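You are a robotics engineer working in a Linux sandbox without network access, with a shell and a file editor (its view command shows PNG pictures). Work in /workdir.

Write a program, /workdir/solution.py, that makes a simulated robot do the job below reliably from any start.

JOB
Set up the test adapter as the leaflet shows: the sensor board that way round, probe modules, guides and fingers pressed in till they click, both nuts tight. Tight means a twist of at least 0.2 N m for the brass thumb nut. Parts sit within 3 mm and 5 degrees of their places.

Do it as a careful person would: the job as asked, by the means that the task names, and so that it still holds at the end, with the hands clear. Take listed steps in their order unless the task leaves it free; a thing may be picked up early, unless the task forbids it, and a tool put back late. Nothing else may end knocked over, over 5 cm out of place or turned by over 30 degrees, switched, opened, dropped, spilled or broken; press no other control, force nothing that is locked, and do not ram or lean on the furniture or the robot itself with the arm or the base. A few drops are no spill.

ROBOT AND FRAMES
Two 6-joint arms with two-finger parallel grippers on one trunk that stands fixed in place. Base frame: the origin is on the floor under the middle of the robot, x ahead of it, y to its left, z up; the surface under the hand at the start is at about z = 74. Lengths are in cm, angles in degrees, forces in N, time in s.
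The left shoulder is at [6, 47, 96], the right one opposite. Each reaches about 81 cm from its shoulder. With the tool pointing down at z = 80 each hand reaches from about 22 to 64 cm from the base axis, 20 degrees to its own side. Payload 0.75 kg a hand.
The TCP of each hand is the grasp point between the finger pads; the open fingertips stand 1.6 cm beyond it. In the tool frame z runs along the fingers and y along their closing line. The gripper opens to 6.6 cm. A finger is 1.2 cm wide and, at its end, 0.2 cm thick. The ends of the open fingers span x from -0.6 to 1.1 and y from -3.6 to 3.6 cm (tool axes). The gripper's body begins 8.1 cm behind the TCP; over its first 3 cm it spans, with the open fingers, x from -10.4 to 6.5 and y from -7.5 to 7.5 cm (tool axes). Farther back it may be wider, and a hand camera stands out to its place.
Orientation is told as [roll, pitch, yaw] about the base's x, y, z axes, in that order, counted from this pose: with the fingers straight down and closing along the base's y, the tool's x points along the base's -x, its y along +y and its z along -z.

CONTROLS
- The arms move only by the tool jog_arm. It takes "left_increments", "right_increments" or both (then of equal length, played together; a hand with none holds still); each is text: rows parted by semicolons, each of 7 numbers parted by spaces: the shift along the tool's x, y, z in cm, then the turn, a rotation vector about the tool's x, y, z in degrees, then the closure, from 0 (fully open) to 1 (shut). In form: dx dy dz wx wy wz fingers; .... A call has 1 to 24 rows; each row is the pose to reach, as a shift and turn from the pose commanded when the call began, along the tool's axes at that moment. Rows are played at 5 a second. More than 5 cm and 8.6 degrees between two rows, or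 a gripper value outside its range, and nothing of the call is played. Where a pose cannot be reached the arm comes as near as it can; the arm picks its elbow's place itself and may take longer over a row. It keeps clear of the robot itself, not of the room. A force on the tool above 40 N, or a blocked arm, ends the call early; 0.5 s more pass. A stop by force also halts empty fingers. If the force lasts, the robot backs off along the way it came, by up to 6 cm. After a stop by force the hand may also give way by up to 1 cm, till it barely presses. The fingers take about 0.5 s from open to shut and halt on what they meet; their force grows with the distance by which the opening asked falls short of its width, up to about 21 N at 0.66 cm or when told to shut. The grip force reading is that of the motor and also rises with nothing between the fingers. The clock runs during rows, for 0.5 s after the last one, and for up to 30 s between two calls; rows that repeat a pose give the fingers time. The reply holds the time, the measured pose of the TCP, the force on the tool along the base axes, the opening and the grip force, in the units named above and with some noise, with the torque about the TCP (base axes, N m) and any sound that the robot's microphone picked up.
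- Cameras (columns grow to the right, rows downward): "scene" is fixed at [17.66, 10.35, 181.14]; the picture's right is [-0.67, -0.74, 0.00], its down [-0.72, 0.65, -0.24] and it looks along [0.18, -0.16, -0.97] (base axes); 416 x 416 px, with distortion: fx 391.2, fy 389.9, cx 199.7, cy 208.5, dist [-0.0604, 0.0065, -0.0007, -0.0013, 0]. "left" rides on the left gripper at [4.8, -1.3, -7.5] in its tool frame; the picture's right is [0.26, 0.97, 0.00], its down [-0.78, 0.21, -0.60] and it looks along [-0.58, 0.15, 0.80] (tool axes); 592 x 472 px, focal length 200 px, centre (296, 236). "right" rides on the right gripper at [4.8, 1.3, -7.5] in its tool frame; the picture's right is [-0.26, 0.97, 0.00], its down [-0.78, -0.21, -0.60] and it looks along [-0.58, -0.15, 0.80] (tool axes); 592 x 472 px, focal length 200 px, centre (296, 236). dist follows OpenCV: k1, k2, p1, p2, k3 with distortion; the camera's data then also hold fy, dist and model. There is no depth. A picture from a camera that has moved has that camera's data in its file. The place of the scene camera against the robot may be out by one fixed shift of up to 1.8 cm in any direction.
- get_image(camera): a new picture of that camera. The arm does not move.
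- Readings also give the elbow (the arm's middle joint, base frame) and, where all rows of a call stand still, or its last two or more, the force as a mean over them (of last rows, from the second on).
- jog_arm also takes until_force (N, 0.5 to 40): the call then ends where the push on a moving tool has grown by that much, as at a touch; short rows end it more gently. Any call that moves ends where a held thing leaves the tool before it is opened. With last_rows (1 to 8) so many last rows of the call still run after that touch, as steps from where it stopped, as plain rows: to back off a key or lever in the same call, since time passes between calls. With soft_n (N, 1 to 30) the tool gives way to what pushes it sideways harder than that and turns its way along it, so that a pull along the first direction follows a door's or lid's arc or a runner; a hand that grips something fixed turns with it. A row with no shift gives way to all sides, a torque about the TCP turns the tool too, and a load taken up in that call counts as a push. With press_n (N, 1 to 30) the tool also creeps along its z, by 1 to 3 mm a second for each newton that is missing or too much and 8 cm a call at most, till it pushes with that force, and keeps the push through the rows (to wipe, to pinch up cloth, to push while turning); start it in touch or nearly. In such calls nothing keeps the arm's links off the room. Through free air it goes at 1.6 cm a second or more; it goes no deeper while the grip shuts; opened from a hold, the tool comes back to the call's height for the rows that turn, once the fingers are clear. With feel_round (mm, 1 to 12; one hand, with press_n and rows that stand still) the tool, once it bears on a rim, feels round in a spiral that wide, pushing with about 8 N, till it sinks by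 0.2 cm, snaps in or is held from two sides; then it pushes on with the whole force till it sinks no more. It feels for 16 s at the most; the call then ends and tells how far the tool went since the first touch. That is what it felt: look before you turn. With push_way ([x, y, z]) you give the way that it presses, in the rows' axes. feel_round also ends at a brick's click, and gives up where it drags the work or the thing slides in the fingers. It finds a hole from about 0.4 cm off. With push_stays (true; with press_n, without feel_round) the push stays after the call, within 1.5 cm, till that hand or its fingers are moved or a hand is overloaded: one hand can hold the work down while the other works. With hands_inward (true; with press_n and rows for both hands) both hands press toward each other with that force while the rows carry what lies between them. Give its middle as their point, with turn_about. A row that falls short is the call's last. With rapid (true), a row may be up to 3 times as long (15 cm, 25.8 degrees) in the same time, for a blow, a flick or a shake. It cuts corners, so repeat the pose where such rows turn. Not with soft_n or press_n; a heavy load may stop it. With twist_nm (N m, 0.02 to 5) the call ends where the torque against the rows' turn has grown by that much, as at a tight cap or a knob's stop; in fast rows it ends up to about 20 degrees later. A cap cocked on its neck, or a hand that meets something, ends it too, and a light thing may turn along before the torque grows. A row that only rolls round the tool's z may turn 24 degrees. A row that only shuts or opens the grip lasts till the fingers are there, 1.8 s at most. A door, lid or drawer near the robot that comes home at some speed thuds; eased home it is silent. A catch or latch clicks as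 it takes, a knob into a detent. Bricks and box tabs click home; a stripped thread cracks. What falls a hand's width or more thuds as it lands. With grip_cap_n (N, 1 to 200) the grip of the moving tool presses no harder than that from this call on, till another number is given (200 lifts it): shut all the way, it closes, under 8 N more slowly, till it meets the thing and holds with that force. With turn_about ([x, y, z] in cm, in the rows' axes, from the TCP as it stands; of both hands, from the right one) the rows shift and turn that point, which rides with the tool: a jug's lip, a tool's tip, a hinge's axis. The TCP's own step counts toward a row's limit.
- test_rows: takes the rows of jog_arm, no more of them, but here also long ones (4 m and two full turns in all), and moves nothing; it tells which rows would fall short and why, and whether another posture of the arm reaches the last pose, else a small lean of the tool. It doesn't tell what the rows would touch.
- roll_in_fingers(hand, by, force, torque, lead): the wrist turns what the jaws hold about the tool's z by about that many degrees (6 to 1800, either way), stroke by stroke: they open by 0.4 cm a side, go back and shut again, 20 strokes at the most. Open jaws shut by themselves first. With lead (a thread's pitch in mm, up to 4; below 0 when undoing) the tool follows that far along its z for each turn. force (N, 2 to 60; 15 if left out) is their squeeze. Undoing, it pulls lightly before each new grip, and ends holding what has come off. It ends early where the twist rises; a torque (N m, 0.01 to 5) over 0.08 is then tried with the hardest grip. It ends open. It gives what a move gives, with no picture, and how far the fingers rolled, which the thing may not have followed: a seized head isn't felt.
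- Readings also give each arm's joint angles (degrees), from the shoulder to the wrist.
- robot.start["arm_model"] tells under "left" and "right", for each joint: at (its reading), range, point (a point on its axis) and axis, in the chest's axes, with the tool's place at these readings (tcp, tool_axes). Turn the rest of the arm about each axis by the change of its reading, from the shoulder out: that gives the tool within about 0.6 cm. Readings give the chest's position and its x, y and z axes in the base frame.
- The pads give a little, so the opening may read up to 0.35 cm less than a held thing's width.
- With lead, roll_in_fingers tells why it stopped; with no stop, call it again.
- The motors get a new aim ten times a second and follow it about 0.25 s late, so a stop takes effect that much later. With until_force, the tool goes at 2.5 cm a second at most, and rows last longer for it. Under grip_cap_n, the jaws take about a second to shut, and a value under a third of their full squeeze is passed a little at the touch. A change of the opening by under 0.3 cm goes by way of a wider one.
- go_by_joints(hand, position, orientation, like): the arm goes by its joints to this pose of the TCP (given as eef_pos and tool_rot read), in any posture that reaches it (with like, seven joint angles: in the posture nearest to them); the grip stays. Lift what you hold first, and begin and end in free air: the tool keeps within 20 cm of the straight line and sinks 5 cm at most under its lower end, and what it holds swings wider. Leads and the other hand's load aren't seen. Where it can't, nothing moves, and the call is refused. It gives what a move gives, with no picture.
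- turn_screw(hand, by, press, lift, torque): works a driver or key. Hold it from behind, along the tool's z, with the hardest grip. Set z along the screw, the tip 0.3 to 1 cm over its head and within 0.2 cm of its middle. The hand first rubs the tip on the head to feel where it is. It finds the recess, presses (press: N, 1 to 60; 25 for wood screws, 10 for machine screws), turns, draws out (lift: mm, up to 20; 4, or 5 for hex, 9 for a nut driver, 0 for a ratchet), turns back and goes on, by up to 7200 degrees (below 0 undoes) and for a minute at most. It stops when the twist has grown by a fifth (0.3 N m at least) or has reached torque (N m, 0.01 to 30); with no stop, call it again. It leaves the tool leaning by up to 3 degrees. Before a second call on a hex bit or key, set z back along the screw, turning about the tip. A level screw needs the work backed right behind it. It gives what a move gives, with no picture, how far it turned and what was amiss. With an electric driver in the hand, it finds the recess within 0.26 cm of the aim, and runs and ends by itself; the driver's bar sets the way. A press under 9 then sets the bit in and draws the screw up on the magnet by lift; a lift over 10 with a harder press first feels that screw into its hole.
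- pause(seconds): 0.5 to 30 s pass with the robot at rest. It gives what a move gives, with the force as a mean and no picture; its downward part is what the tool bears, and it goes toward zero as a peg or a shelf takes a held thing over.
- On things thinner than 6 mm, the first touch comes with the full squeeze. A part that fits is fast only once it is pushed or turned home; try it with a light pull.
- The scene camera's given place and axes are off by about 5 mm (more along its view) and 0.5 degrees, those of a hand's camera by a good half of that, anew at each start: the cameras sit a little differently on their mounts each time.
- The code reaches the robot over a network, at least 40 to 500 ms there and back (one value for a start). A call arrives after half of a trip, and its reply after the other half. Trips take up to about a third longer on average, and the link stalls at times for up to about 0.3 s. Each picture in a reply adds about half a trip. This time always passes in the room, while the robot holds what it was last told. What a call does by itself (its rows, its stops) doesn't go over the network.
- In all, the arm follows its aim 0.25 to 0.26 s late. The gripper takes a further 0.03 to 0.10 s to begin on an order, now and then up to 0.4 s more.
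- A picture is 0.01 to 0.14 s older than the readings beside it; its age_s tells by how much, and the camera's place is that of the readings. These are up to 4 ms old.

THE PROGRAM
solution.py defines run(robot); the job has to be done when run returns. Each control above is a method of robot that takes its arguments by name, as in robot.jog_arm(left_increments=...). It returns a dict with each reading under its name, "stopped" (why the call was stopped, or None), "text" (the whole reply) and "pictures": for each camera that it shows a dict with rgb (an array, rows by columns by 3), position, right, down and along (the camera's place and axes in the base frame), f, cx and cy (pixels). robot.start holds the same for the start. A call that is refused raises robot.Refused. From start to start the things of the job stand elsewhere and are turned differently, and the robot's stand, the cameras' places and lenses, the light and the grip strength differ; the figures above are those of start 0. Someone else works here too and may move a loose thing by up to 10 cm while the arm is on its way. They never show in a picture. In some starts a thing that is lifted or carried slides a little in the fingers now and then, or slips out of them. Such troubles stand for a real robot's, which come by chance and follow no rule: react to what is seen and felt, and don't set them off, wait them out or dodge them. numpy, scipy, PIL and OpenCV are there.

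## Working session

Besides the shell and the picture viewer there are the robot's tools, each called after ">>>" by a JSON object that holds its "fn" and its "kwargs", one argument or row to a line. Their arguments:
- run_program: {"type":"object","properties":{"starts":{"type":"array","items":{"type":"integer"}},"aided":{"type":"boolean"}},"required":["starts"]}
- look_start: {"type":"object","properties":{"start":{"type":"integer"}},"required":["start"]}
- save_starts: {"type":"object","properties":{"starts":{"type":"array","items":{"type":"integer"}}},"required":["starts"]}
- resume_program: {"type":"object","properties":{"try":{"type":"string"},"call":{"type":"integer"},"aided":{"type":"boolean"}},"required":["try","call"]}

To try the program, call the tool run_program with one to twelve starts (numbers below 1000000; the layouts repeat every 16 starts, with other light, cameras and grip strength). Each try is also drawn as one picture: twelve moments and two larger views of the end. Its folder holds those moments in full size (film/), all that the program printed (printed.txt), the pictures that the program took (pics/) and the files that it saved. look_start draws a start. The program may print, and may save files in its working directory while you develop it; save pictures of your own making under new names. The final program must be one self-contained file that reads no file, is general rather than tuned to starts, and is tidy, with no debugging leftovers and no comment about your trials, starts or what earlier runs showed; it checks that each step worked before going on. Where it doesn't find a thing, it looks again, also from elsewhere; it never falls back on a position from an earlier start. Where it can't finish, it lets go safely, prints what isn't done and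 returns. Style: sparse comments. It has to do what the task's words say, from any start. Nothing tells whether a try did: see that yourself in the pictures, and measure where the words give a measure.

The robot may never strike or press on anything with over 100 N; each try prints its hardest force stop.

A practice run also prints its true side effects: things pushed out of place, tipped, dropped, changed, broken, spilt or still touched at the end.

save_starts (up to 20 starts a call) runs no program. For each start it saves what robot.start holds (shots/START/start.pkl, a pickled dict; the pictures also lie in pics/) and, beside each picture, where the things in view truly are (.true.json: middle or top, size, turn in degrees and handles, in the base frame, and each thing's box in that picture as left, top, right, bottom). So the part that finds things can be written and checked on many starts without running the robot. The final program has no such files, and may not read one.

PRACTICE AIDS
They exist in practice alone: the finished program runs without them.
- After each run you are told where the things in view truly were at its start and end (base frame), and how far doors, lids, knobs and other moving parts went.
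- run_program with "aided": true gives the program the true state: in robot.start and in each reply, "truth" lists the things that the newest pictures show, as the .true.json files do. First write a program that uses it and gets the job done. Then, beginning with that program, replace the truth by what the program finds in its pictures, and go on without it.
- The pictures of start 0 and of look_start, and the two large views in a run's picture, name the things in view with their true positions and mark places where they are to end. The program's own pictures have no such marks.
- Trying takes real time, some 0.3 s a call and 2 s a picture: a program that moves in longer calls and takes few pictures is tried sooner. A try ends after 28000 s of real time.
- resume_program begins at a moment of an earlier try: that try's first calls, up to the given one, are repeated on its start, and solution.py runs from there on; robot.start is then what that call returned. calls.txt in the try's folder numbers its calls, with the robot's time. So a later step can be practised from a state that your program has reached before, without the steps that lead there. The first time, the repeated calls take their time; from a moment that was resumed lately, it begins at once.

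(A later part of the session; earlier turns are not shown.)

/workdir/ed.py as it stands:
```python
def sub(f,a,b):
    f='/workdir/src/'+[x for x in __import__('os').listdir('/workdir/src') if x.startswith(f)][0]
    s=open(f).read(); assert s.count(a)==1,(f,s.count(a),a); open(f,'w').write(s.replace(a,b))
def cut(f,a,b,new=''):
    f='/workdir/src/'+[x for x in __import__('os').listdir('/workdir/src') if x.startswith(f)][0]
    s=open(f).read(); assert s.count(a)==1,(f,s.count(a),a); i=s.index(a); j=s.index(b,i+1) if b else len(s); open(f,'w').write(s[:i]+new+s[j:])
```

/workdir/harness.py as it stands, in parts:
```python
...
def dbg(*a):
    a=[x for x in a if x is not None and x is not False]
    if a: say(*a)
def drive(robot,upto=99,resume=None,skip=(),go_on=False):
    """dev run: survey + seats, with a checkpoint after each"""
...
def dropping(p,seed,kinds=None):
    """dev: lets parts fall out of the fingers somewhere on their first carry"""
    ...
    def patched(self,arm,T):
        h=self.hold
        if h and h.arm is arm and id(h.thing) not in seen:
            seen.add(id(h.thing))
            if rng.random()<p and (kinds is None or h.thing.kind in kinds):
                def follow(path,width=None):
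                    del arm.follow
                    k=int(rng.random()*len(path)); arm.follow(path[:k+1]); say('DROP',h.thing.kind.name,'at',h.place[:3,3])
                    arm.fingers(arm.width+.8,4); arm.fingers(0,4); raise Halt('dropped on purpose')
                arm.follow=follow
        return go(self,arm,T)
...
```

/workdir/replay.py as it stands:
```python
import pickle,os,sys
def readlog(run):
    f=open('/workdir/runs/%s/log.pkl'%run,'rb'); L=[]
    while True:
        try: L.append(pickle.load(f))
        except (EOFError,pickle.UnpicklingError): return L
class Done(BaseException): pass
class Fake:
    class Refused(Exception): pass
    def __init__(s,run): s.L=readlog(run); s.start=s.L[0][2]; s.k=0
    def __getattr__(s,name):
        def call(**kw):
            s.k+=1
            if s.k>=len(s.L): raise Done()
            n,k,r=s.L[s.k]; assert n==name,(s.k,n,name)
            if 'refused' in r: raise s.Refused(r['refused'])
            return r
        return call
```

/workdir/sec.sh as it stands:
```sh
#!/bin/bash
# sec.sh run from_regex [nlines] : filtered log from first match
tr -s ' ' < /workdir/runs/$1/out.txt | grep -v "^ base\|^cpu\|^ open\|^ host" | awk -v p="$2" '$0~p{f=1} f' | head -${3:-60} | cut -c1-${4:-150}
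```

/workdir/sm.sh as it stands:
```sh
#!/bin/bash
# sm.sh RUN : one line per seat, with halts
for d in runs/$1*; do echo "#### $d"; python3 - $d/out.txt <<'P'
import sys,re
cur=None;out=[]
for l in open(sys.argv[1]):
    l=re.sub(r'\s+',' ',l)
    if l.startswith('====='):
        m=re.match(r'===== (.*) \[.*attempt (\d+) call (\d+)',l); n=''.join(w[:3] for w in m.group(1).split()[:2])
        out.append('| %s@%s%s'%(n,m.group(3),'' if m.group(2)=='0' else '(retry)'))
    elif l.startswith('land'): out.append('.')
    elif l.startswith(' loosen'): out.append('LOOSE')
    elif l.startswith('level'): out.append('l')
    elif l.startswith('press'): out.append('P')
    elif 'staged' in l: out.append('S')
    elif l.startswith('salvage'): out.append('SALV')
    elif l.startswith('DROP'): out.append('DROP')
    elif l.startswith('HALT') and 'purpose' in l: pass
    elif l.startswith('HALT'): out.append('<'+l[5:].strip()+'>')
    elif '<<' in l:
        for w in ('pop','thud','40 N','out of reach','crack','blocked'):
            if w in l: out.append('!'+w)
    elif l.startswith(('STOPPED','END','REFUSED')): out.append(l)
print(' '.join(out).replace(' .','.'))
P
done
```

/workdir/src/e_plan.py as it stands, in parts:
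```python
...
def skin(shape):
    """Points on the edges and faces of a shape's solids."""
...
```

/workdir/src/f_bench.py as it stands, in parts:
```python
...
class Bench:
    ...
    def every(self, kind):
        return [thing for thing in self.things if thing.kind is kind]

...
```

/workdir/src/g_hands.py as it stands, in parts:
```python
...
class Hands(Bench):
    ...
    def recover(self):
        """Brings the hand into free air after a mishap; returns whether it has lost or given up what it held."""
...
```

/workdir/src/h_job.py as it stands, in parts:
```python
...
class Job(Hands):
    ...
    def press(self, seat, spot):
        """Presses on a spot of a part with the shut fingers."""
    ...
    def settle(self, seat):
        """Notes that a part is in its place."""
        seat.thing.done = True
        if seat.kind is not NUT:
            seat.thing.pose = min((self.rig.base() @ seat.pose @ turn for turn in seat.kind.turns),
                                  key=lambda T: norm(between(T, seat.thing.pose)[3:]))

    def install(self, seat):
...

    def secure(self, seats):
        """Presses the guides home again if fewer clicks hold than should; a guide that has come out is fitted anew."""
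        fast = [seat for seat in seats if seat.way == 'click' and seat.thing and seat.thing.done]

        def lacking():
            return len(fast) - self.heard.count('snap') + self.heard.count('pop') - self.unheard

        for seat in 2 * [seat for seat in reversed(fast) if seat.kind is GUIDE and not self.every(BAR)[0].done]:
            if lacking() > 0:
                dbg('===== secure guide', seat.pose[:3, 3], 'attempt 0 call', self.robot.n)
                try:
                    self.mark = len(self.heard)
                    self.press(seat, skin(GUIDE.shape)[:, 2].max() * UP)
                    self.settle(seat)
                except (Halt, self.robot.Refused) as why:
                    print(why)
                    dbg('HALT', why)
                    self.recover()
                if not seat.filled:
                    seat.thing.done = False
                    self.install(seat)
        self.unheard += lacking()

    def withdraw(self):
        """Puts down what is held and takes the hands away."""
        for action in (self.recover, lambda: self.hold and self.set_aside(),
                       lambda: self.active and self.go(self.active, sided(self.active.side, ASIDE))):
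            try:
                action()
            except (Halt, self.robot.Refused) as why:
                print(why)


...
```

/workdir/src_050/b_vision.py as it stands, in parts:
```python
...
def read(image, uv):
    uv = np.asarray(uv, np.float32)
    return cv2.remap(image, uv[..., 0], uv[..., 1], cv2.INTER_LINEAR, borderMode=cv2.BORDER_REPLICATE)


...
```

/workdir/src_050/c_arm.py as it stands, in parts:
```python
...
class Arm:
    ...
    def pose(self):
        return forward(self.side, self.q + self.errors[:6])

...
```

```bash
cd /workdir; python3 - <<'E'
import replay,glob
L=replay.readlog('051_start32')
for n in list(range(326,336))+list(range(418,451)):
    name,kw,r=L[n]
    print(n,name,r.get('t'),r.get('right_eef_pos'),r.get('right_ft_force'),r.get('right_width'),r.get('heard'),[ (t['centre'],t['yaw'],t['tilt']) for t in r.get('truth',[]) if 'guide' in t['name'] and t['centre'][2]>78] if name=='get_image' else '')
E
grep -n "pop" runs/04*/out.txt runs/05*/out.txt | grep "<<" | cut -c1-100
```

```text
326 jog_arm 541.0 [47.38, -33.83, 77.21] [2.0, -0.5, 3.5] 5.59 None 
327 jog_arm 542.6 [47.39, -33.86, 77.18] [-1.4, 0.0, 4.6] 3.24 None 
328 jog_arm 544.5 [47.46, -34.03, 80.63] [-0.2, 1.1, -6.2] 3.24 None 
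329 get_image None None None None None [([47.8, -34.5, 79.3], -107.0, 0)]
330 jog_arm 549.8 [58.22, -11.5, 82.75] [-12.2, -7.1, 1.5] 3.24 None 
331 get_image None None None None None [([58.3, -11.1, 81.7], -89.0, 2)]
332 jog_arm 551.7 [58.17, -11.22, 82.92] [-13.9, -7.5, 1.6] 3.24 None 
333 jog_arm 553.7 [58.4, -11.53, 81.47] [2.1, 0.9, 3.4] 3.24 None 
334 jog_arm 555.3 [58.11, -11.21, 82.93] [1.7, 0.7, -5.1] 3.24 None 
335 jog_arm 557.5 [58.32, -11.52, 81.24] [-4.9, -2.3, 2.3] 3.24 None 
418 jog_arm 670.8 [58.4, -11.26, 83.73] [-17.0, -7.7, 1.0] 5.41 None 
419 jog_arm 673.0 [58.37, -11.46, 82.14] [0.3, 0.1, 3.1] 5.41 None 
420 jog_arm 675.2 [58.34, -11.51, 80.41] [1.9, 1.2, 2.8] 5.41 None 
421 jog_arm 676.8 [58.33, -11.52, 80.28] [-13.9, -5.9, 2.9] 3.06 None 
422 jog_arm 679.2 [58.36, -11.49, 83.37] [5.3, 2.7, -5.9] 3.06 None 
423 get_image None None None None None [([58.5, -11.1, 82.5], -89.0, 0)]
424 jog_arm 681.3 [58.19, -11.45, 82.51] [2.9, -0.2, 1.6] 3.1 None 
425 get_image None None None None None [([58.4, -11.1, 81.6], -89.0, 2)]
426 jog_arm 683.3 [58.2, -11.43, 82.52] [11.4, 4.0, -5.9] 3.1 None 
427 jog_arm 685.1 [58.14, -11.46, 81.43] [2.4, 0.9, 3.5] 3.1 None 
428 jog_arm 686.7 [58.18, -11.44, 82.24] [4.4, 2.0, -6.5] 3.1 None 
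429 jog_arm 688.3 [58.17, -11.46, 81.44] [1.9, 0.9, 3.0] 3.1 None 
430 jog_arm 690.0 [58.19, -11.44, 82.22] [4.3, 1.6, -8.1] 3.1 None 
431 jog_arm 691.6 [58.2, -11.44, 81.16] [-3.1, -1.4, 2.5] 3.1 None 
432 jog_arm 692.8 [58.2, -11.43, 80.63] [-1.0, -2.1, 1.5] 3.1 None 
433 jog_arm 693.8 [58.21, -11.46, 80.28] [-11.3, -4.3, 5.8] 3.1 None 
434 get_image None None None None None [([58.4, -11.1, 79.3], -89.0, 1)]
435 jog_arm 695.3 [58.21, -11.46, 80.27] [-1.6, -1.1, 8.1] 3.1 None 
436 jog_arm 696.3 [58.22, -11.46, 80.27] [-9.2, -3.9, 13.0] 3.1 None 
437 jog_arm 697.3 [58.2, -11.48, 80.27] [6.9, 2.3, 14.6] 3.1 None 
438 jog_arm 698.3 [58.17, -11.5, 80.28] [15.1, 8.4, 14.7] 3.1 None 
439 jog_arm 699.3 [58.19, -11.49, 80.27] [0.5, 1.3, 18.6] 3.1 None 
440 jog_arm 700.3 [58.28, -11.45, 80.25] [-13.0, -7.4, 19.5] 3.09 None 
441 jog_arm 701.3 [58.24, -11.5, 80.27] [12.9, 7.1, 17.0] 3.09 None 
442 jog_arm 702.3 [58.24, -11.5, 80.27] [-0.5, -0.1, 21.5] 3.09 None 
443 jog_arm 703.3 [58.28, -11.47, 80.24] [2.2, -1.2, 20.5] 3.09 None 
444 jog_arm 704.3 [58.2, -11.49, 80.28] [16.7, 8.6, 20.9] 3.09 None 
445 jog_arm 705.3 [58.23, -11.46, 80.25] [1.1, 0.9, 7.4] 3.09 None 
446 jog_arm 706.7 [58.25, -11.57, 80.11] [-1.2, -0.3, 7.1] 3.74 None 
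447 jog_arm 708.3 [58.27, -11.58, 80.11] [-10.3, -4.5, 5.8] 3.07 pop 
448 jog_arm 709.3 [58.27, -11.59, 80.11] [-2.8, -1.0, 7.3] 3.07 None 
449 jog_arm 710.5 [58.3, -11.59, 80.09] [-7.5, -3.0, 12.8] 3.07 snap 
450 jog_arm 711.5 [58.31, -11.58, 80.09] [-2.1, -1.8, 8.8] 3.07 None 
runs/041_start2/out.txt:438:   << 418 jog_arm None heard: pop
runs/041_start2/out.txt:537:   << 497 jog_arm None heard: pop
runs/041_start8/out.txt:422:   << 369 jog_arm None heard: pop
runs/043_start16/out.txt:423:   << 378 jog_arm None heard: pop
runs/043_start21/out.txt:463:   << 427 jog_arm None heard: pop
runs/051_start32/out.txt:512:   << 447 jog_arm None heard: pop
runs/051_start33/out.txt:451:   << 427 jog_arm None heard: pop
```

```bash
cd /workdir; ./sec.sh 051_start33 "===== red" 90 150 | grep -v "^ cand\|^go\|hover\|sight\|^plan" | head -56;  ./sec.sh 051_start33 "===== white" 70 150 | grep -v "^ cand\|^go\|hover\|sight\|^plan" | head -52
```

```text
===== red probe module [0. 4.75 0. ] attempt 0 call 27
grip 1.56 of 1.70 [ 0.18 -0.13 0.1 0.2 -0.03 -0.45]
 held 0.62 0.62 n 34 [-0.05 0.03 -0. 0.75 -0.54 0.83] 1.56 #13
 held 0.59 0.88 n 48 [-0.07 0.02 0.11 -3.22 0.75 1.06] 1.56 #14
land (0, 0) [0.11 0.05 0.05] 3.0 [ 0.03 0.23 -0.21]
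 push 4 0 [-0.01 0.04 -0.25] 6.2
 held 0.80 0.80 n 32 [-0.11 0.03 0.11 -1.52 -2.83 -1.36] 1.55 #15
 seen [ 0.18 0.14 -0.32] lean 4.5
 bear 4 0 [ 0.01 0.03 -0.02] [5.2, 2.9, 7.9]
 bear 7 0 [-0.02 0.04 -0.09] [7.5, 4.8, 8.5]
 bear 10 0 [-0.07 -0.1 -0.2 ] [-0.4, -0.4, 14.3]
 bear 10 -5 [-0.18 -0.24 -0.37] [-3.7, -1.1, 15.3]
 bear 13 0 [-0.15 -0.19 -0.45] [-4.3, -2.1, 16.9]
 bear 13 5 [-0.08 -0.08 -0.54] [-5.1, -3.3, 16.5]
 bear 13 -4 [-0.08 -0.08 -0.56] [4.6, 3.8, 14.4]
 bear 16 0 [-0.09 -0.1 -0.56] [3.2, 3.1, 16.0]
 bear 16 7 [-0.08 -0.07 -0.57] [-2.2, -1.4, 16.5]
 bear 16 -5 [-0.09 -0.08 -0.59] [4.4, 4.1, 18.5]
 loosen [ 0.03 0.05 -0.17 1.62 -3.19 -0.43]
 << 62 jog_arm None heard: snap
 release 3.10 3.14
examine ['0.85', '0.84', '0.72', '0.68', '0.53', '0.51', '0.50', '0.57'] 17 tint 1.00 [ 0.01 0.01 0.02 0.21 -1.17 0.87] ['snap'] #16
CHECKPOINT s0 call 66 t 130.3
===== blue probe module [0. 2.85 0. ] attempt 0 call 66
grip 1.55 of 1.70 [ 0.11 -0.13 0.03 -0.04 -0.25 -0.08]
 held 0.76 0.76 n 41 [-0.07 0.04 0.07 0.76 -0.72 0.98] 1.55 #18
 held 0.71 0.71 n 38 [-0.05 0.04 0.08 0.54 -1.16 0.74] 1.55 #19
land (0, 0) [0.06 0.29 0.3 ] 3.0 [ 0.02 -0.18 0.04]
 push 4 0 [ 0.01 0.27 -0.08] 4.8
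 push 7 0 [ 0. 0.25 -0.12] 6.8
 push 6 4 [ 0.01 0.22 -0.12] 4.5
 push 6 -4 [-0.04 0.08 -0.18] 7.1
 push 8 0 [-0.06 -0.02 -0.19] 10.0
 held 0.68 0.68 n 27 [-0.08 0.03 0.07 -1.05 -3.5 -1.1 ] 1.54 #20
 seen [ 0.1 0.11 -0.24] lean 1.9
 bear 4 0 [0.02 0.03 0.02] [-6.1, -3.9, 7.8]
 bear 7 0 [ 0.03 0.03 -0. ] [4.6, 2.4, 9.4]
 bear 10 0 [ 0.03 0.04 -0.02] [-3.6, -3.0, 13.6]
 bear 10 -5 [-0.01 0.01 -0.05] [1.2, 0.6, 13.7]
 bear 13 0 [-0.02 -0.12 -0.16] [4.5, 2.3, 14.7]
 bear 13 5 [-0.03 -0.06 -0.43] [2.7, 2.0, 12.2]
 bear 13 -4 [-0.2 -0.31 -0.66] [11.0, 7.8, 11.5]
 bear 16 0 [-0.2 -0.31 -0.67] [0.8, 0.8, 15.8]
 bear 16 7 [-0.11 -0.24 -0.72] [1.7, 0.3, 15.4]
 bear 16 -5 [-0.13 -0.24 -0.72] [11.1, 8.4, 14.4]
 loosen [-0.08 -0.17 -0.24 1.54 0.5 1.49]
 << 106 jog_arm None heard: snap
 release 3.10 3.08
examine ['0.92', '0.89', '0.67', '0.78', '0.54', '0.29', '0.68', '0.49'] 16 tint 1.00 [ 0. 0.02 0.07 0.5 0.56 -0.59] ['snap'] #21
CHECKPOINT s1 call 111 t 203.8
===== yellow probe module [0. 0.95 0. ] attempt 0 call 111
grip 0.53 of 0.60 [ 0.15 0.04 0.09 0.46 -0.33 0.24]
 held 0.79 0.79 n 35 [ 0.01 0. -0.02 0.01 -0.26 -0.03] 0.52 #23
 held 0.84 0.84 n 37 [ 0.01 -0. -0.02 0.02 -0.32 -0.01] 0.52 #24
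land (0, 0) [0.34 0.02 0.05] 3.7 [ 0.17 -0.34 0.08]
 push 4 0 [0.38 0.05 0.02] 8.6
===== white finger [0. 4.2 6.6] attempt 0 call 866
grip 1.47 of 1.60 [ 0. -0.13 -0.09 0.01 0.03 -0.22]
 held 0.80 0.80 n 40 [-0.17 0.01 -0.02 -0.05 0.16 0.04] 1.46 #122
 held 0.78 0.78 n 39 [-0.18 0. -0.01 -0.02 0.2 0.02] 1.46 #123
land (0, 0) [-0.02 0.02 -0.56] 3.1 [ 0.32 -0.09 -0.21]
 held 0.84 0.84 n 36 [-0.18 0.01 -0.01 -0.04 3.02 0.03] 1.46 #124
 seen [-0.22 -0.13 -0.6 ] lean 2.8
 lower 1.75 [-0.19 -0.08 1.69 0.01 0.04 -0.05] [13.0, 11.3, -3.7]
 lower 0.30 [-0.12 -0.07 0.42 0.21 -0.14 -0.22] [-5.4, -4.2, 3.8]
 bear 4 0 [ 0. 0.01 -0.14] [6.0, 4.9, 3.6]
 bear 7 0 [-0.05 -0.03 -0.25] [7.1, 6.6, 4.0]
 bear 10 0 [-0.03 -0.02 -0.35] [13.9, 11.7, 10.2]
 bear 10 -5 [-0.03 -0.02 -0.36] [13.9, 11.7, 11.0]
 bear 13 0 [-0.07 -0.05 -0.37] [3.0, 2.9, 12.1]
 bear 13 5 [-0.04 -0.03 -0.37] [-3.4, -1.7, 11.6]
 bear 13 -4 [-0.1 -0.1 -0.38] [6.8, 7.3, 13.5]
 bear 16 0 [-0.13 -0.12 -0.4 ] [13.3, 11.7, 17.1]
 bear 16 7 [-0.08 -0.09 -0.43] [-2.9, -3.7, 15.5]
 bear 16 -5 [-0.13 -0.11 -0.48] [10.2, 9.5, 17.6]
 loosen [-0.24 -0.15 -0.03 0.45 0.22 -0.24]
 bear 4 0 [ 0. 0.01 -0.01] [6.4, 5.8, 8.9]
 bear 7 0 [ 0.01 0. -0.01] [-3.9, -2.1, 10.0]
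 bear 10 0 [ 0. 0.01 -0.02] [-4.4, -3.1, 12.4]
 bear 10 -5 [-0.03 -0.02 -0.01] [7.1, 6.7, 13.6]
 bear 13 0 [-0.03 -0.01 -0.03] [4.9, 4.7, 16.0]
 bear 13 5 [-0.01 0.01 -0.03] [-2.3, -0.6, 17.5]
 bear 13 -4 [-0.06 -0.03 -0.01] [13.7, 10.9, 16.2]
 bear 16 0 [-0.06 -0.02 -0.02] [10.7, 9.1, 20.0]
 bear 16 7 [-0.07 -0.02 -0.03] [-4.0, -4.1, 17.1]
 bear 16 -5 [-0.08 -0.04 -0.02] [7.3, 6.3, 18.7]
 bear 20 0 [-0.09 -0.04 -0.03] [11.0, 8.5, 22.1]
 bear 20 -6 [-0.14 -0.08 -0.02] [1.9, 1.0, 20.7]
 release 3.00 3.02
examine ['0.78', '0.79'] 32 tint 0.70 [ 0.01 -0.04 0.09 0.39 -0.81 -0. ] [] #125
press right 1.34 45 35
examine ['0.74', '0.72'] 26 tint 1.00 [ 0. -0. 0.08 0.24 -1.39 0. ] [] #126
 touch [ 0.14 -0.12 -0.05 -0.18 -0.08 0.29] [4.0, 3.8, 3.9]
 << 923 jog_arm None heard: snap
 bear 4 0 [-0.04 -0.01 -0.09] [-3.2, -2.1, 5.4]
examine ['0.84', '0.84'] 20 tint 0.99 [-0.02 0.03 -0.02 -0.23 -0.92 -0. ] ['snap'] #127
CHECKPOINT s17 call 927 t 1901.7
===== orange finger [0. 0. 6.6] attempt 0 call 927
grip 1.41 of 1.60 [-0.03 -0.03 0.03 -0.03 -0.1 -0.08]
 held 0.75 0.75 n 28 [-0.08 -0.02 0.04 0.05 -0.26 -0.03] 1.41 #129
 held 0.77 0.77 n 29 [-0.11 -0.01 0.02 0.04 -0.14 -0.02] 1.41 #130
land (0, 0) [ 0.02 -0.03 -0.38] 2.6 [-0.24 -0.13 0.02]
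 push 4 0 [-0.16 -0.05 -0.84] 4.7
 held 0.72 0.72 n 20 [-0.1 0.01 0.04 -0.01 0.76 0.01] 1.41 #131
 seen [-0.22 -0.23 -0.89] lean 1.0
```

```bash
cd /workdir; grep -ho "heard: .*" runs/*/out.txt | sort | uniq -c; grep -c "" /dev/null; ./sec.sh 046_start25 "===== guide" 100 150 | grep -v "^ cand\|^go\|hover\|sight\|^plan" | head -50; python3 - <<'E'
import replay
for run,n0 in (('041_start2',418),('041_start2',497),('041_start8',369),('043_start16',378),('043_start21',427),('051_start33',427)):
    L=open('runs/%s/out.txt'%run).read().split('\n'); i=[k for k,l in enumerate(L) if '<< %d '%n0 in l][0]
    print(run,[l for l in L[:i] if l.startswith('=====')][-1][:40]); print('\n'.join('     '+' '.join(l.split())[:110] for l in L[i-1:i+2]))
E
```

```text
     14 heard: pop
      2 heard: pop | stopped in row 5 (right hand): the force on the tool passed its limit at 40 N (the readings are from after the stop); the commanded pose is now the measured one
    304 heard: snap
      4 heard: thud
      1 heard: thud, thud
0
041_start2 ===== sensor board [0.  0.  2.6] attempt
     hover [-0.01 -0.04 0.43] slant 0.07 2.8
     << 418 jog_arm None heard: pop
     land (0, 0) [ 0.14 0.03 -0.43] 1.8 [-0.39 0.18 0.39]
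041_start2 ===== tall sleeve [0.  9.5 2.6] attempt 
     hover [-0.15 -0.04 1.24] slant 0.04 1.0
     << 497 jog_arm None heard: pop
     grip 0.00 of 3.02 [-0.01 0.06 0.81] [ 0.05 -0.27 0.04 0.02 0.6 -0.26]
041_start8 ===== guide [0.   6.83 2.6 ] attempt 1 c
     ===== guide [0. 6.83 2.6 ] attempt 1 call 367
     << 369 jog_arm None heard: pop
     held 0.73 0.73 n 44 [-0.26 0. 0.04 0.53 -0.63 0.65] 3.27 #72
043_start16 ===== guide [0.   6.83 2.6 ] attempt 0 c
     bear 7 0 [ 0.04 -0.01 -0.16] [4.4, -3.3, 7.5]
     << 378 jog_arm None heard: pop
     release 4.19 4.17
043_start21 ===== sensor board [0.  0.  2.6] attempt
     seen [-0.25 0.14 -0.73] lean 0.6
     << 427 jog_arm None heard: pop
     lower 0.00 [-0.12 0.15 0.23 -0.22 0.07 0.16] [-7.8, 6.7, 2.6]
051_start33 ===== sensor board [0.  0.  2.6] attempt
     land (0, 0) [ 0.13 0.09 -0.29] 2.8 [0.08 0.07 0.22]
     << 427 jog_arm None heard: pop
     push 4 0 [-0.14 0.17 -0.95] 3.1./sec.sh: line 3: /workdir/runs/046_start25/out.txt: No such file or directory
```

```bash
cd /workdir; cat > e15.py <<'E'
from ed import *
cut('h_job','    def secure','    def withdraw','''    def secure(self, seats):
        """Presses guides or fingers home again if fewer clicks hold than should; one that has come out is fitted anew."""
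        fast = [seat for seat in seats if seat.way == 'click' and seat.thing and seat.thing.done]
        uppermost = BAR if self.every(BAR)[0].done else CARRIER

        def lacking():
            return len(fast) - self.heard.count('snap') + self.heard.count('pop') - self.unheard

        for seat in 2 * [seat for seat in reversed(fast) if seat.host is uppermost]:
            if lacking() > 0:
                dbg('===== secure guide', seat.pose[:3, 3], 'attempt 0 call', self.robot.n)
                try:
                    self.mark = len(self.heard)
                    self.press(seat, skin(seat.kind.shape)[:, 2].max() * UP)
                    self.settle(seat)
                except (Halt, self.robot.Refused) as why:
                    print(why)
                    dbg('HALT', why)
                    self.recover()
                if not seat.filled:
                    seat.thing.done = False
                    self.install(seat)
        self.unheard += lacking()

''')
E
python3 e15.py; sed -i 's/if rng.random()<p and (kinds/if rng.random()<(.8 if h.thing.kind in TOPS else .12 if "module" in h.thing.kind.name else p) and (kinds/' harness.py
cat > exp.py <<'E'
ATTEMPTS=8
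def run(robot):
    dropping(.5,int(abs(robot.start['right_eef_pos'][0])*1000)+7); drive(robot,go_on=True)
E
```

```text
(no output)
```

>>> {"fn": "run_program", "kwargs": {
  "starts": [38,41,44,45],
  "aided": true
}}

```text
start 38: the program ran to its end; ended at 1115 s after 534 calls; force stops 0; side effects: none; picture: runs/052_start38/film.png
truly, at the start (base frame, cm): white board carrier middle [54.4, 28.7, 75.8], turned -88.0 degrees; green sensor board middle [63.2, 29.1, 76.0], turned -88.0 degrees; brown bridge bar middle [71.1, 29.4, 75.7], turned -88.0 degrees; short black sleeve middle [43.3, 1.5, 74.9], turned -115.0 degrees; tall silver sleeve middle [48.4, 6.7, 75.5], turned -58.0 degrees; short black sleeve middle [50.4, -2.1, 74.9], turned -51.0 degrees; tall silver sleeve middle [39.5, -4.7, 75.5], turned -86.0 degrees; red probe module middle [44.0, -22.3, 76.1], turned -73.0 degrees; blue probe module middle [46.7, -31.5, 76.1], turned -73.0 degrees; yellow probe module middle [49.5, -20.6, 76.1], turned -73.0 degrees; yellow probe module middle [50.9, -25.2, 76.1], turned -73.0 degrees; red probe module middle [45.3, -26.9, 76.1], turned -73.0 degrees; blue probe module middle [48.1, -36.1, 76.1], turned -73.0 degrees; black board guide middle [52.3, -29.8, 75.7], turned -73.0 degrees; brass thumb nut middle [73.4, -33.7, 74.7], turned -104.0 degrees; black board guide middle [53.7, -34.4, 75.7], turned -73.0 degrees
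truly, at the end (base frame, cm): white board carrier middle [58.4, -4.2, 78.6], turned -90.0 degrees; green sensor board middle [67.8, 0.2, 76.0], turned -177.0 degrees; brown bridge bar middle [71.1, 29.4, 75.7], turned -88.0 degrees; tall silver sleeve middle [48.4, 6.7, 75.5], turned -58.0 degrees; tall silver sleeve middle [39.5, -4.7, 75.5], turned -86.0 degrees; red probe module middle [58.5, 0.5, 77.1], turned 92.0 degrees; blue probe module middle [58.5, -1.4, 77.2], turned -89.0 degrees; yellow probe module middle [58.5, -3.3, 77.2], turned -90.0 degrees; yellow probe module middle [58.5, -5.1, 77.2], turned -91.0 degrees; red probe module middle [58.4, -7.1, 77.2], turned -91.0 degrees; blue probe module middle [58.5, -9.0, 77.1], turned -91.0 degrees; black board guide middle [58.4, 2.7, 79.3], turned 90.0 degrees; brass thumb nut middle [73.4, -33.7, 74.7], turned -104.0 degrees; black board guide middle [58.5, -11.0, 79.3], turned -90.0 degrees; brass thumb nut middle [51.8, -48.3, 74.7], turned -86.0 degrees; white pressure finger middle [65.7, -19.9, 77.1], turned -107.0 degrees
red probe module: dropped on purpose
red probe module: the red probe module is not on its seat
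short sleeve: dropped on purpose
carrier: dropped on purpose
guide: dropped on purpose
sensor board: dropped on purpose
sensor board: no grip gets at the sensor board
sensor board: no grip gets at the sensor board
sensor board: no grip gets at the sensor board
sensor board: no grip gets at the sensor board
sensor board: no grip gets at the sensor board
sensor board: no grip gets at the sensor board
sensor board: no grip gets at the sensor board
STOPPED the sensor board could not be fitted

start 41: the program ran to its end; ended at 850 s after 461 calls; force stops 0; side effects: none; picture: runs/052_start41/film.png
truly, at the start (base frame, cm): white board carrier middle [49.2, 18.5, 75.8], turned -74.0 degrees; green sensor board middle [57.7, 20.8, 76.0], turned -74.0 degrees; brown bridge bar middle [65.3, 22.9, 75.7], turned -74.0 degrees; short black sleeve middle [45.5, -11.3, 74.9], turned -73.0 degrees; tall silver sleeve middle [51.2, 2.8, 75.5], turned -90.0 degrees; short black sleeve middle [46.0, 3.4, 74.9], turned -55.0 degrees; tall silver sleeve middle [56.6, -21.1, 75.5], turned -76.0 degrees; red probe module middle [42.8, -20.1, 76.1], turned -124.0 degrees; blue probe module middle [37.4, -28.0, 76.1], turned -124.0 degrees; yellow probe module middle [47.6, -23.4, 76.1], turned -124.0 degrees; yellow probe module middle [44.9, -27.4, 76.1], turned -124.0 degrees; red probe module middle [40.1, -24.1, 76.1], turned -124.0 degrees; blue probe module middle [34.7, -32.0, 76.1], turned -124.0 degrees; black board guide middle [42.2, -31.3, 75.7], turned -124.0 degrees; brass thumb nut middle [56.7, -30.8, 74.7], turned -78.0 degrees; black board guide middle [39.5, -35.3, 75.7], turned -124.0 degrees
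truly, at the end (base frame, cm): white board carrier middle [58.5, -4.3, 78.2], turned -90.0 degrees; green sensor board middle [57.7, 20.8, 76.0], turned -74.0 degrees; brown bridge bar middle [65.3, 22.9, 75.7], turned -74.0 degrees; short black sleeve middle [58.4, -13.7, 77.1], turned -72.0 degrees; tall silver sleeve middle [51.3, 2.7, 75.5], turned -91.0 degrees; short black sleeve middle [58.5, 5.3, 77.1], turned -44.0 degrees; tall silver sleeve middle [56.6, -21.1, 75.5], turned -76.0 degrees; red probe module middle [58.5, 0.5, 77.1], turned -88.0 degrees; blue probe module middle [58.5, -1.4, 77.1], turned -89.0 degrees; yellow probe module middle [58.5, -3.3, 77.1], turned -91.0 degrees; yellow probe module middle [58.5, -5.2, 77.1], turned -90.0 degrees; red probe module middle [58.5, -7.1, 77.2], turned -90.0 degrees; blue probe module middle [58.5, -8.9, 77.1], turned -91.0 degrees; black board guide middle [42.2, -31.3, 75.7], turned -124.0 degrees; brass thumb nut middle [56.7, -30.8, 74.7], turned -78.0 degrees; black board guide middle [71.6, -14.7, 74.6], turned 98.0 degrees
short sleeve: dropped on purpose
carrier: dropped on purpose
carrier: the carrier is not on its seat
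carrier: the carrier is nowhere to be seen
guide: dropped on purpose
guide: the guide is not on its seat
guide: no grip gets at the guide
guide: no grip gets at the guide
guide: no grip gets at the guide
guide: no grip gets at the guide
guide: no grip gets at the guide
guide: no grip gets at the guide
STOPPED the guide could not be fitted

start 44: the program ran to its end; ended at 1966 s after 1060 calls; force stops 0; side effects: none; picture: runs/052_start44/film.png
truly, at the start (base frame, cm): white board carrier middle [38.5, 23.4, 75.8], turned -65.0 degrees; green sensor board middle [46.4, 27.2, 76.0], turned -65.0 degrees; brown bridge bar middle [53.6, 30.5, 75.7], turned -65.0 degrees; short black sleeve middle [50.4, -7.0, 74.9], turned -94.0 degrees; tall silver sleeve middle [41.5, 5.5, 75.5], turned -73.0 degrees; short black sleeve middle [50.5, 0.3, 74.9], turned -66.0 degrees; tall silver sleeve middle [39.4, -1.7, 75.5], turned -80.0 degrees; red probe module middle [35.7, -24.6, 76.1], turned -68.0 degrees; blue probe module middle [39.3, -33.5, 76.1], turned -68.0 degrees; yellow probe module middle [41.1, -22.5, 76.1], turned -68.0 degrees; yellow probe module middle [42.9, -26.9, 76.1], turned -68.0 degrees; red probe module middle [37.5, -29.1, 76.1], turned -68.0 degrees; blue probe module middle [41.0, -38.0, 76.1], turned -68.0 degrees; black board guide middle [44.6, -31.4, 75.7], turned -68.0 degrees; brass thumb nut middle [75.7, -38.5, 74.7], turned -122.0 degrees; black board guide middle [46.4, -35.8, 75.7], turned -68.0 degrees
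truly, at the end (base frame, cm): white board carrier middle [58.5, -4.2, 78.6], turned 90.0 degrees; green sensor board middle [33.2, 12.0, 75.9], turned -64.0 degrees; brown bridge bar middle [38.6, 17.0, 75.7], turned -67.0 degrees; tall silver sleeve middle [41.3, 5.4, 75.5], turned -71.0 degrees; tall silver sleeve middle [39.4, -1.7, 75.5], turned -80.0 degrees; red probe module middle [58.4, 0.5, 77.1], turned 91.0 degrees; blue probe module middle [58.5, -1.4, 77.1], turned 91.0 degrees; yellow probe module middle [58.5, -3.3, 77.1], turned -90.0 degrees; yellow probe module middle [58.4, -5.2, 77.1], turned -90.0 degrees; red probe module middle [58.4, -7.1, 77.2], turned -91.0 degrees; blue probe module middle [58.4, -9.0, 77.2], turned -91.0 degrees; black board guide middle [44.7, -31.5, 75.7], turned -68.0 degrees; brass thumb nut middle [75.7, -38.5, 74.7], turned -122.0 degrees; black board guide middle [52.0, -25.5, 75.6], turned -73.0 degrees; brass thumb nut middle [60.9, -42.9, 74.7], turned -95.0 degrees; white pressure finger middle [67.1, -18.2, 77.1], turned -107.0 degrees
red probe module: the right arm was stopped on its way
red probe module: the red probe module has turned too far in the fingers
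red probe module: the red probe module has left the fingers
red probe module: the red probe module is not on its seat
blue probe module: dropped on purpose
blue probe module: the blue probe module has left the fingers
blue probe module: the blue probe module is not on its seat
yellow probe module: dropped on purpose
short sleeve: dropped on purpose
carrier: the left arm was stopped on its way
guide: dropped on purpose
guide: the guide is not where it was
guide: the guide is not where it was
guide: the guide is not where it was
guide: the grip on the guide went wrong
guide: the right arm was stopped while it pushed
guide: the right arm was stopped while it pushed
guide: the right arm was stopped while it pushed
STOPPED the guide could not be fitted

start 45: the program ran to its end; ended at 1739 s after 888 calls; force stops 0; side effects: none; picture: runs/052_start45/film.png
truly, at the start (base frame, cm): white board carrier middle [47.3, 30.6, 75.8], turned -94.0 degrees; green sensor board middle [56.1, 30.0, 76.0], turned -94.0 degrees; brown bridge bar middle [64.0, 29.5, 75.7], turned -94.0 degrees; short black sleeve middle [46.4, 1.1, 74.9], turned -56.0 degrees; tall silver sleeve middle [46.2, 8.4, 75.5], turned -90.0 degrees; short black sleeve middle [48.1, -3.9, 74.9], turned -117.0 degrees; tall silver sleeve middle [50.1, -12.1, 75.5], turned -126.0 degrees; red probe module middle [34.1, -28.4, 76.1], turned -55.0 degrees; blue probe module middle [39.6, -36.2, 76.1], turned -55.0 degrees; yellow probe module middle [38.8, -25.0, 76.1], turned -55.0 degrees; yellow probe module middle [41.6, -28.9, 76.1], turned -55.0 degrees; red probe module middle [36.8, -32.3, 76.1], turned -55.0 degrees; blue probe module middle [42.4, -40.1, 76.1],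 turned -55.0 degrees; black board guide middle [44.4, -32.8, 75.7], turned -55.0 degrees; brass thumb nut middle [63.6, -37.7, 74.7], turned -86.0 degrees; black board guide middle [47.1, -36.8, 75.7], turned -55.0 degrees
truly, at the end (base frame, cm): white board carrier middle [58.5, -4.2, 78.6], turned -90.0 degrees; green sensor board middle [63.7, 14.6, 76.2], turned -97.0 degrees; brown bridge bar middle [68.7, 19.2, 74.5], turned -98.0 degrees; short black sleeve middle [58.5, 5.3, 77.1], turned -68.0 degrees; tall silver sleeve middle [46.2, 8.4, 75.5], turned -90.0 degrees; tall silver sleeve middle [50.1, -12.1, 75.5], turned -126.0 degrees; red probe module middle [58.5, 0.4, 77.2], turned 90.0 degrees; blue probe module middle [58.5, -1.4, 77.2], turned 89.0 degrees; yellow probe module middle [58.5, -3.2, 77.1], turned -90.0 degrees; yellow probe module middle [58.5, -5.2, 77.1], turned -90.0 degrees; red probe module middle [58.5, -7.1, 77.1], turned -90.0 degrees; blue probe module middle [58.4, -9.0, 77.2], turned -90.0 degrees; black board guide middle [44.3, -32.7, 75.7], turned -53.0 degrees; brass thumb nut middle [63.6, -37.7, 74.7], turned -86.0 degrees; black board guide middle [58.2, -9.1, 79.4], turned 134.0 degrees; brass thumb nut middle [56.3, -43.8, 74.7], turned -93.0 degrees
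carrier: dropped on purpose
guide: dropped on purpose
guide: the guide has left the fingers
guide: the guide is not on its seat
guide: the grip on the guide went wrong
guide: the left arm was stopped on its way
guide: the guide is not where it was
guide: the guide is not where it was
guide: no grip gets at the guide
STOPPED the guide could not be fitted
```

```bash
cd /workdir; ./sm.sh 052 | cut -c1-1500; grep -h "DROP" runs/052*/out.txt | tr -s ' '
```

```text
#### runs/052_start38
| redpro@28. | blupro@61. | yelpro@89. | yelpro@114. | redpro@139 DROP | redpro@152(retry) <the red probe module is not on its seat> | redpro@155(retry) SALV S. | blupro@230. | shosle@258 DROP | shosle@272(retry). | shosle@305.. | car@346 DROP | car@360(retry). l | gui@392. | gui@416 S DROP | gui@428(retry) S. | senboa@479 DROP | senboa@493(retry) <no grip gets at the sensor board> | senboa@519(retry) <no grip gets at the sensor board> | senboa@521(retry) <no grip gets at the sensor board> | senboa@523(retry) <no grip gets at the sensor board> | senboa@525(retry) <no grip gets at the sensor board> | senboa@527(retry) <no grip gets at the sensor board> | senboa@529(retry) <no grip gets at the sensor board> STOPPED the sensor board could not be fitted  END calls 534 
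#### runs/052_start41
| redpro@28. | blupro@56. | yelpro@88.. | yelpro@129. | redpro@156. | blupro@184. | shosle@209 DROP !thud | shosle@221(retry). | shosle@254. | car@280 DROP | car@295(retry) <the carrier is not on its seat> | car@298(retry) <the carrier is nowhere to be seen> | car@372(retry). l | gui@420 DROP | gui@437(retry) <the guide is not on its seat> | gui@440(retry) <no grip gets at the guide> | gui@448(retry) <no grip gets at the guide> | gui@450(retry) <no grip gets at the guide> | gui@452(retry) <no grip gets at the guide> | gui@454(retry) <no grip gets at the guide> | gui@456(retry) <no grip gets at the guide> STOPPED the guide could not be fitted  END calls 461 
#### runs/052_start44
| redpro@29 !thud <the right arm was stopped on its way> | redpro@40(retry) S S <the red probe module has turned too far in the fingers> | redpro@96(retry) <the red probe module has left the fingers> | redpro@119(retry) <the red probe module is not on its seat> | redpro@122(retry) S. | blupro@172 DROP | blupro@187(retry) S <the blue probe module has left the fingers> | blupro@230(retry) <the blue probe module is not on its seat> | blupro@233(retry) S S. | yelpro@309 DROP | yelpro@321(retry). | yelpro@361. | redpro@390. | blupro@425. | shosle@456 DROP !thud | shosle@468(retry). | shosle@510. | car@544 !thud <the left arm was stopped on its way> | car@558(retry). l | gui@595 DROP !thud | gui@610(retry) <the guide is not where it was> | gui@629(retry) <the guide is not where it was> | gui@661(retry) SALV <the guide is not where it was> | gui@840(retry) <the grip on the guide went wrong> | gui@940(retry) SALV !out of reach <the right arm was stopped while it pushed> | gui@1035(retry) SALV !out of reach <the right arm was stopped while it pushed> | gui@1045(retry) SALV !out of reach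 <the right arm was stopped while it pushed> STOPPED the guide could not be fitted  END calls 1060 
#### runs/052_start45
| redpro@33. | blupro@71. LOOSE | yelpro@111. | yelpro@140. | redpro@166. | blupro@195. | shosle@224. | shosle@247. | car@278 DROP | car@294(retry). l | gui@330 DROP !thud | gui@345(retry) S. <the guide has left the fingers> | gui@404(retry) <the guide is not on its seat> | gui@407(retry) S <the grip on the guide went wrong> | gui@506(retry) S <the left arm was stopped on its way> | gui@605(retry) S <the guide is not where it was> | gui@697(retry) S <the guide is not where it was> | gui@797(retry) <no grip gets at the guide> STOPPED the guide could not be fitted  END calls 888 
DROP red probe module at [58.44 -6.79 79.3 ]
DROP short sleeve at [50.52 -2.06 78. ]
DROP carrier at [54.1 29.08 81.43]
DROP guide at [ 44.19 -14.33 81.55]
DROP sensor board at [59.06 3.87 86. ]
DROP short sleeve at [ 51.84 -13.46 83.46]
DROP carrier at [58.33 -4.4 86.56]
DROP guide at [ 58.66 -12.08 85.54]
DROP blue probe module at [ 45.54 -19.12 82.07]
DROP yellow probe module at [53.69 -7.49 81.28]
DROP short sleeve at [ 55.13 -11.75 85.19]
DROP guide at [ 47.78 -31.8 86.41]
DROP carrier at [48.66 20.61 85.4 ]
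DROP guide at [ 49.32 -30.25 86.36]
```

```bash
cd /workdir; ./sec.sh 052_start41 "===== carrier" 400 170 | grep -v "^go\|hover\|^ cand" | head -90 | cut -c1-150
```

```text
===== carrier [0. 0. 1.8] attempt 0 call 280
plan carrier direct 3.60 ('left', 0, 39)
sight carrier share 0.81 n 163 tint 0.95 [ 0.42 -0.94 -0.06 -0.08 0.06 0.04] #56
sight carrier share 0.81 n 173 tint 0.99 [-0.01 0. 0.01 -0.04 -0.05 0.05] #57
grip 4.93 of 5.04 [ 0.02 0.05 -0.07 -0.18 0.02 0.18]
 held 0.72 0.72 n 124 [-0.07 -0. 0.02 -0.19 0.61 0.19] 4.93 #58
DROP carrier at [58.33 -4.4 86.56]
HALT dropped on purpose
===== carrier [0. 0. 1.8] attempt 1 call 295
examine ['0.28', '0.31', '0.32', '0.33', '0.34', '0.11', '0.26', '0.27', '0.26', '0.23', '0.25'] 25 tint 0.51 [-0.11 0.03 -0.27 0.26 1.09 0.23] [] #59
HALT the carrier is not on its seat
===== carrier [0. 0. 1.8] attempt 2 call 298
 spot 1.27 (0, array([73.31, -4.7 , 76.33])) #60 TRUE [50.1, 2.5, 76.2] y-123 t143
 spot 0.00 #61 TRUE [50.1, 2.5, 76.2] y-123 t143
 spot 1.18 (0, array([ 44.06, -14.06, 75.25])) #62 TRUE [50.1, 2.5, 76.2] y-123 t143
 spot 0.00 #63 TRUE [50.1, 2.5, 76.2] y-123 t143
 spot 1.27 (0, array([74.16, -5.58, 76.73])) #64 TRUE [50.1, 2.5, 76.2] y-123 t143
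 spot 0.00 #65 TRUE [50.1, 2.5, 76.2] y-123 t143
 spot 1.28 (0, array([73.9 , -2.24, 76.83])) #66 TRUE [50.1, 2.5, 76.2] y-123 t143
 spot 0.00 #67 TRUE [50.1, 2.5, 76.2] y-123 t143
 spot 0.00 #68 TRUE [50.1, 2.5, 76.2] y-123 t143
 spot 0.00 #69 TRUE [50.1, 2.5, 76.2] y-123 t143
 spot 0.00 #70 TRUE [50.1, 2.5, 76.2] y-123 t143
 spot 0.00 #71 TRUE [50.1, 2.5, 76.2] y-123 t143
 spot 0.94 (0, array([ 63.94, -34.45, 79.27])) #72 TRUE [50.1, 2.5, 76.2] y-123 t143
 spot 0.00 #73 TRUE [50.1, 2.5, 76.2] y-123 t143
 spot 0.00 #74 TRUE [50.1, 2.5, 76.2] y-123 t143
 spot 0.00 #75 TRUE [50.1, 2.5, 76.2] y-123 t143
 spot 0.91 (0, array([ 80.93, -33.78, 75.35])) #76 TRUE [50.1, 2.5, 76.2] y-123 t143
 spot 1.39 (0, array([48.54, 5.57, 75.39])) #77 TRUE [50.1, 2.5, 76.2] y-123 t143
 spot 1.10 (0, array([50.77, 3.67, 76.79])) #78 TRUE [50.1, 2.5, 76.2] y-123 t143
 spot 0.00 #79 TRUE [50.1, 2.5, 76.2] y-123 t143
HALT the carrier is nowhere to be seen
===== carrier [0. 0. 1.8] attempt 3 call 372
 spot 1.40 (0, array([72.94, -3.46, 77.37])) #80 TRUE [50.1, 2.5, 76.2] y-123 t143
 spot 1.31 (0, array([74.5 , -5.28, 77.07])) #81 TRUE [50.1, 2.5, 76.2] y-123 t143
 spot 1.53 (0, array([50.31, 1.8 , 76.49])) #82 TRUE [50.1, 2.5, 76.2] y-123 t143
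 spot 1.61 (0, array([50.36, 1.75, 76.59])) #83 TRUE [50.1, 2.5, 76.2] y-123 t143
plan carrier direct 2.03 ('right', 0, 19)
sight carrier share 0.76 n 144 tint 0.96 [-0.17 -0. 0.13 0.24 -1.5 0.54] #84
grip 4.93 of 5.04 [ 0.04 -0.18 -0.13 -0.17 -0.2 -0.12]
 held 0.73 0.73 n 125 [-0.12 0. -0.08 0.19 0.45 -0.11] 4.93 #85
 held 0.65 0.65 n 112 [-0.1 0. -0.08 0.12 0.33 -0.2 ] 4.93 #86
land (0, 0) [ 0.04 -0.07 -0.34] 1.7 [-0.09 0.04 0.35]
 held 0.66 0.66 n 113 [-0.1 0. -0.08 0.11 0.38 -0.23] 4.93 #87
 seen [ 0.01 -0.08 -0.38] lean 0.2
 held 0.63 0.63 n 103 [-0.1 -0. -0.07 0.13 0.29 -0.19] 4.93 #88
level 0 0.03 [ 0.01 -0.11 -1.02] [-0.01 -0.11 -1.17]
 lower 4.21 [-0. -0.07 4.19 -0.07 -0.06 0.19] [-9.3, -6.4, 0.6]
 lower 2.90 [ 0.01 -0.07 2.98 -0.14 -0.17 0.28] [-0.3, 0.2, 2.2]
 lower 1.60 [-0.01 -0.06 1.56 -0.15 -0.04 0.38] [3.5, 2.2, 2.9]
 lower 0.30 [ 0.02 -0.07 0.26 -0.19 -0.04 0.19] [2.1, 1.3, 2.5]
 release 5.54 5.53
examine ['0.74', '0.74', '0.74', '0.38', '0.26'] 176 tint 0.84 [-0.04 -0.06 0.02 0.13 -0.46 0.01] [] #89
CHECKPOINT s8 call 420 t 759.3
===== guide [ 0. -6.83 2.6 ] attempt 0 call 420
plan guide direct 2.67 ('right', 90, 31)
sight guide share 0.79 n 135 tint 1.00 [ 0.03 0.02 -0.01 -0.03 0. -0. ] #90
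grip 3.06 of 3.20 [ 0.11 -0. -0.09 -0.12 -0.48 -0.3 ]
 held 0.65 0.65 n 37 [-0.14 -0. -0. 0.02 -0.38 -0.04] 3.06 #91
DROP guide at [ 58.66 -12.08 85.54]
HALT dropped on purpose
===== guide [ 0. -6.83 2.6 ] attempt 1 call 437
examine ['0.34', '0.40', '0.22', '0.48', '0.13', '0.39', '0.21', '0.23'] 15 tint 0.59 [ 0. 0.2 0.65 -11.63 -0.55 0.23] [] #92
HALT the guide is not on its seat
===== guide [ 0. -6.83 2.6 ] attempt 2 call 440
 spot 1.96 (1, array([ 71.88, -15.86, 74.59])) #93 TRUE [42.2, -31.3, 75.7] y-124 t0 [71.6, -14.7, 74.6] y98 t90
 spot 1.77 (1, array([ 71.66, -15.96, 74.59])) #94 TRUE [42.2, -31.3, 75.7] y-124 t0 [71.6, -14.7, 74.6] y98 t90
plan guide direct inf
HALT no grip gets at the guide
===== guide [ 0. -6.83 2.6 ] attempt 3 call 448
plan guide direct inf
HALT no grip gets at the guide
===== guide [ 0. -6.83 2.6 ] attempt 4 call 450
plan guide direct inf
HALT no grip gets at the guide
===== guide [ 0. -6.83 2.6 ] attempt 5 call 452
plan guide direct inf
HALT no grip gets at the guide
===== guide [ 0. -6.83 2.6 ] attempt 6 call 454
plan guide direct inf
HALT no grip gets at the guide
===== guide [ 0. -6.83 2.6 ] attempt 7 call 456
plan guide direct inf
HALT no grip gets at the guide
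STOPPED the guide could not be fitted
END calls 461
```

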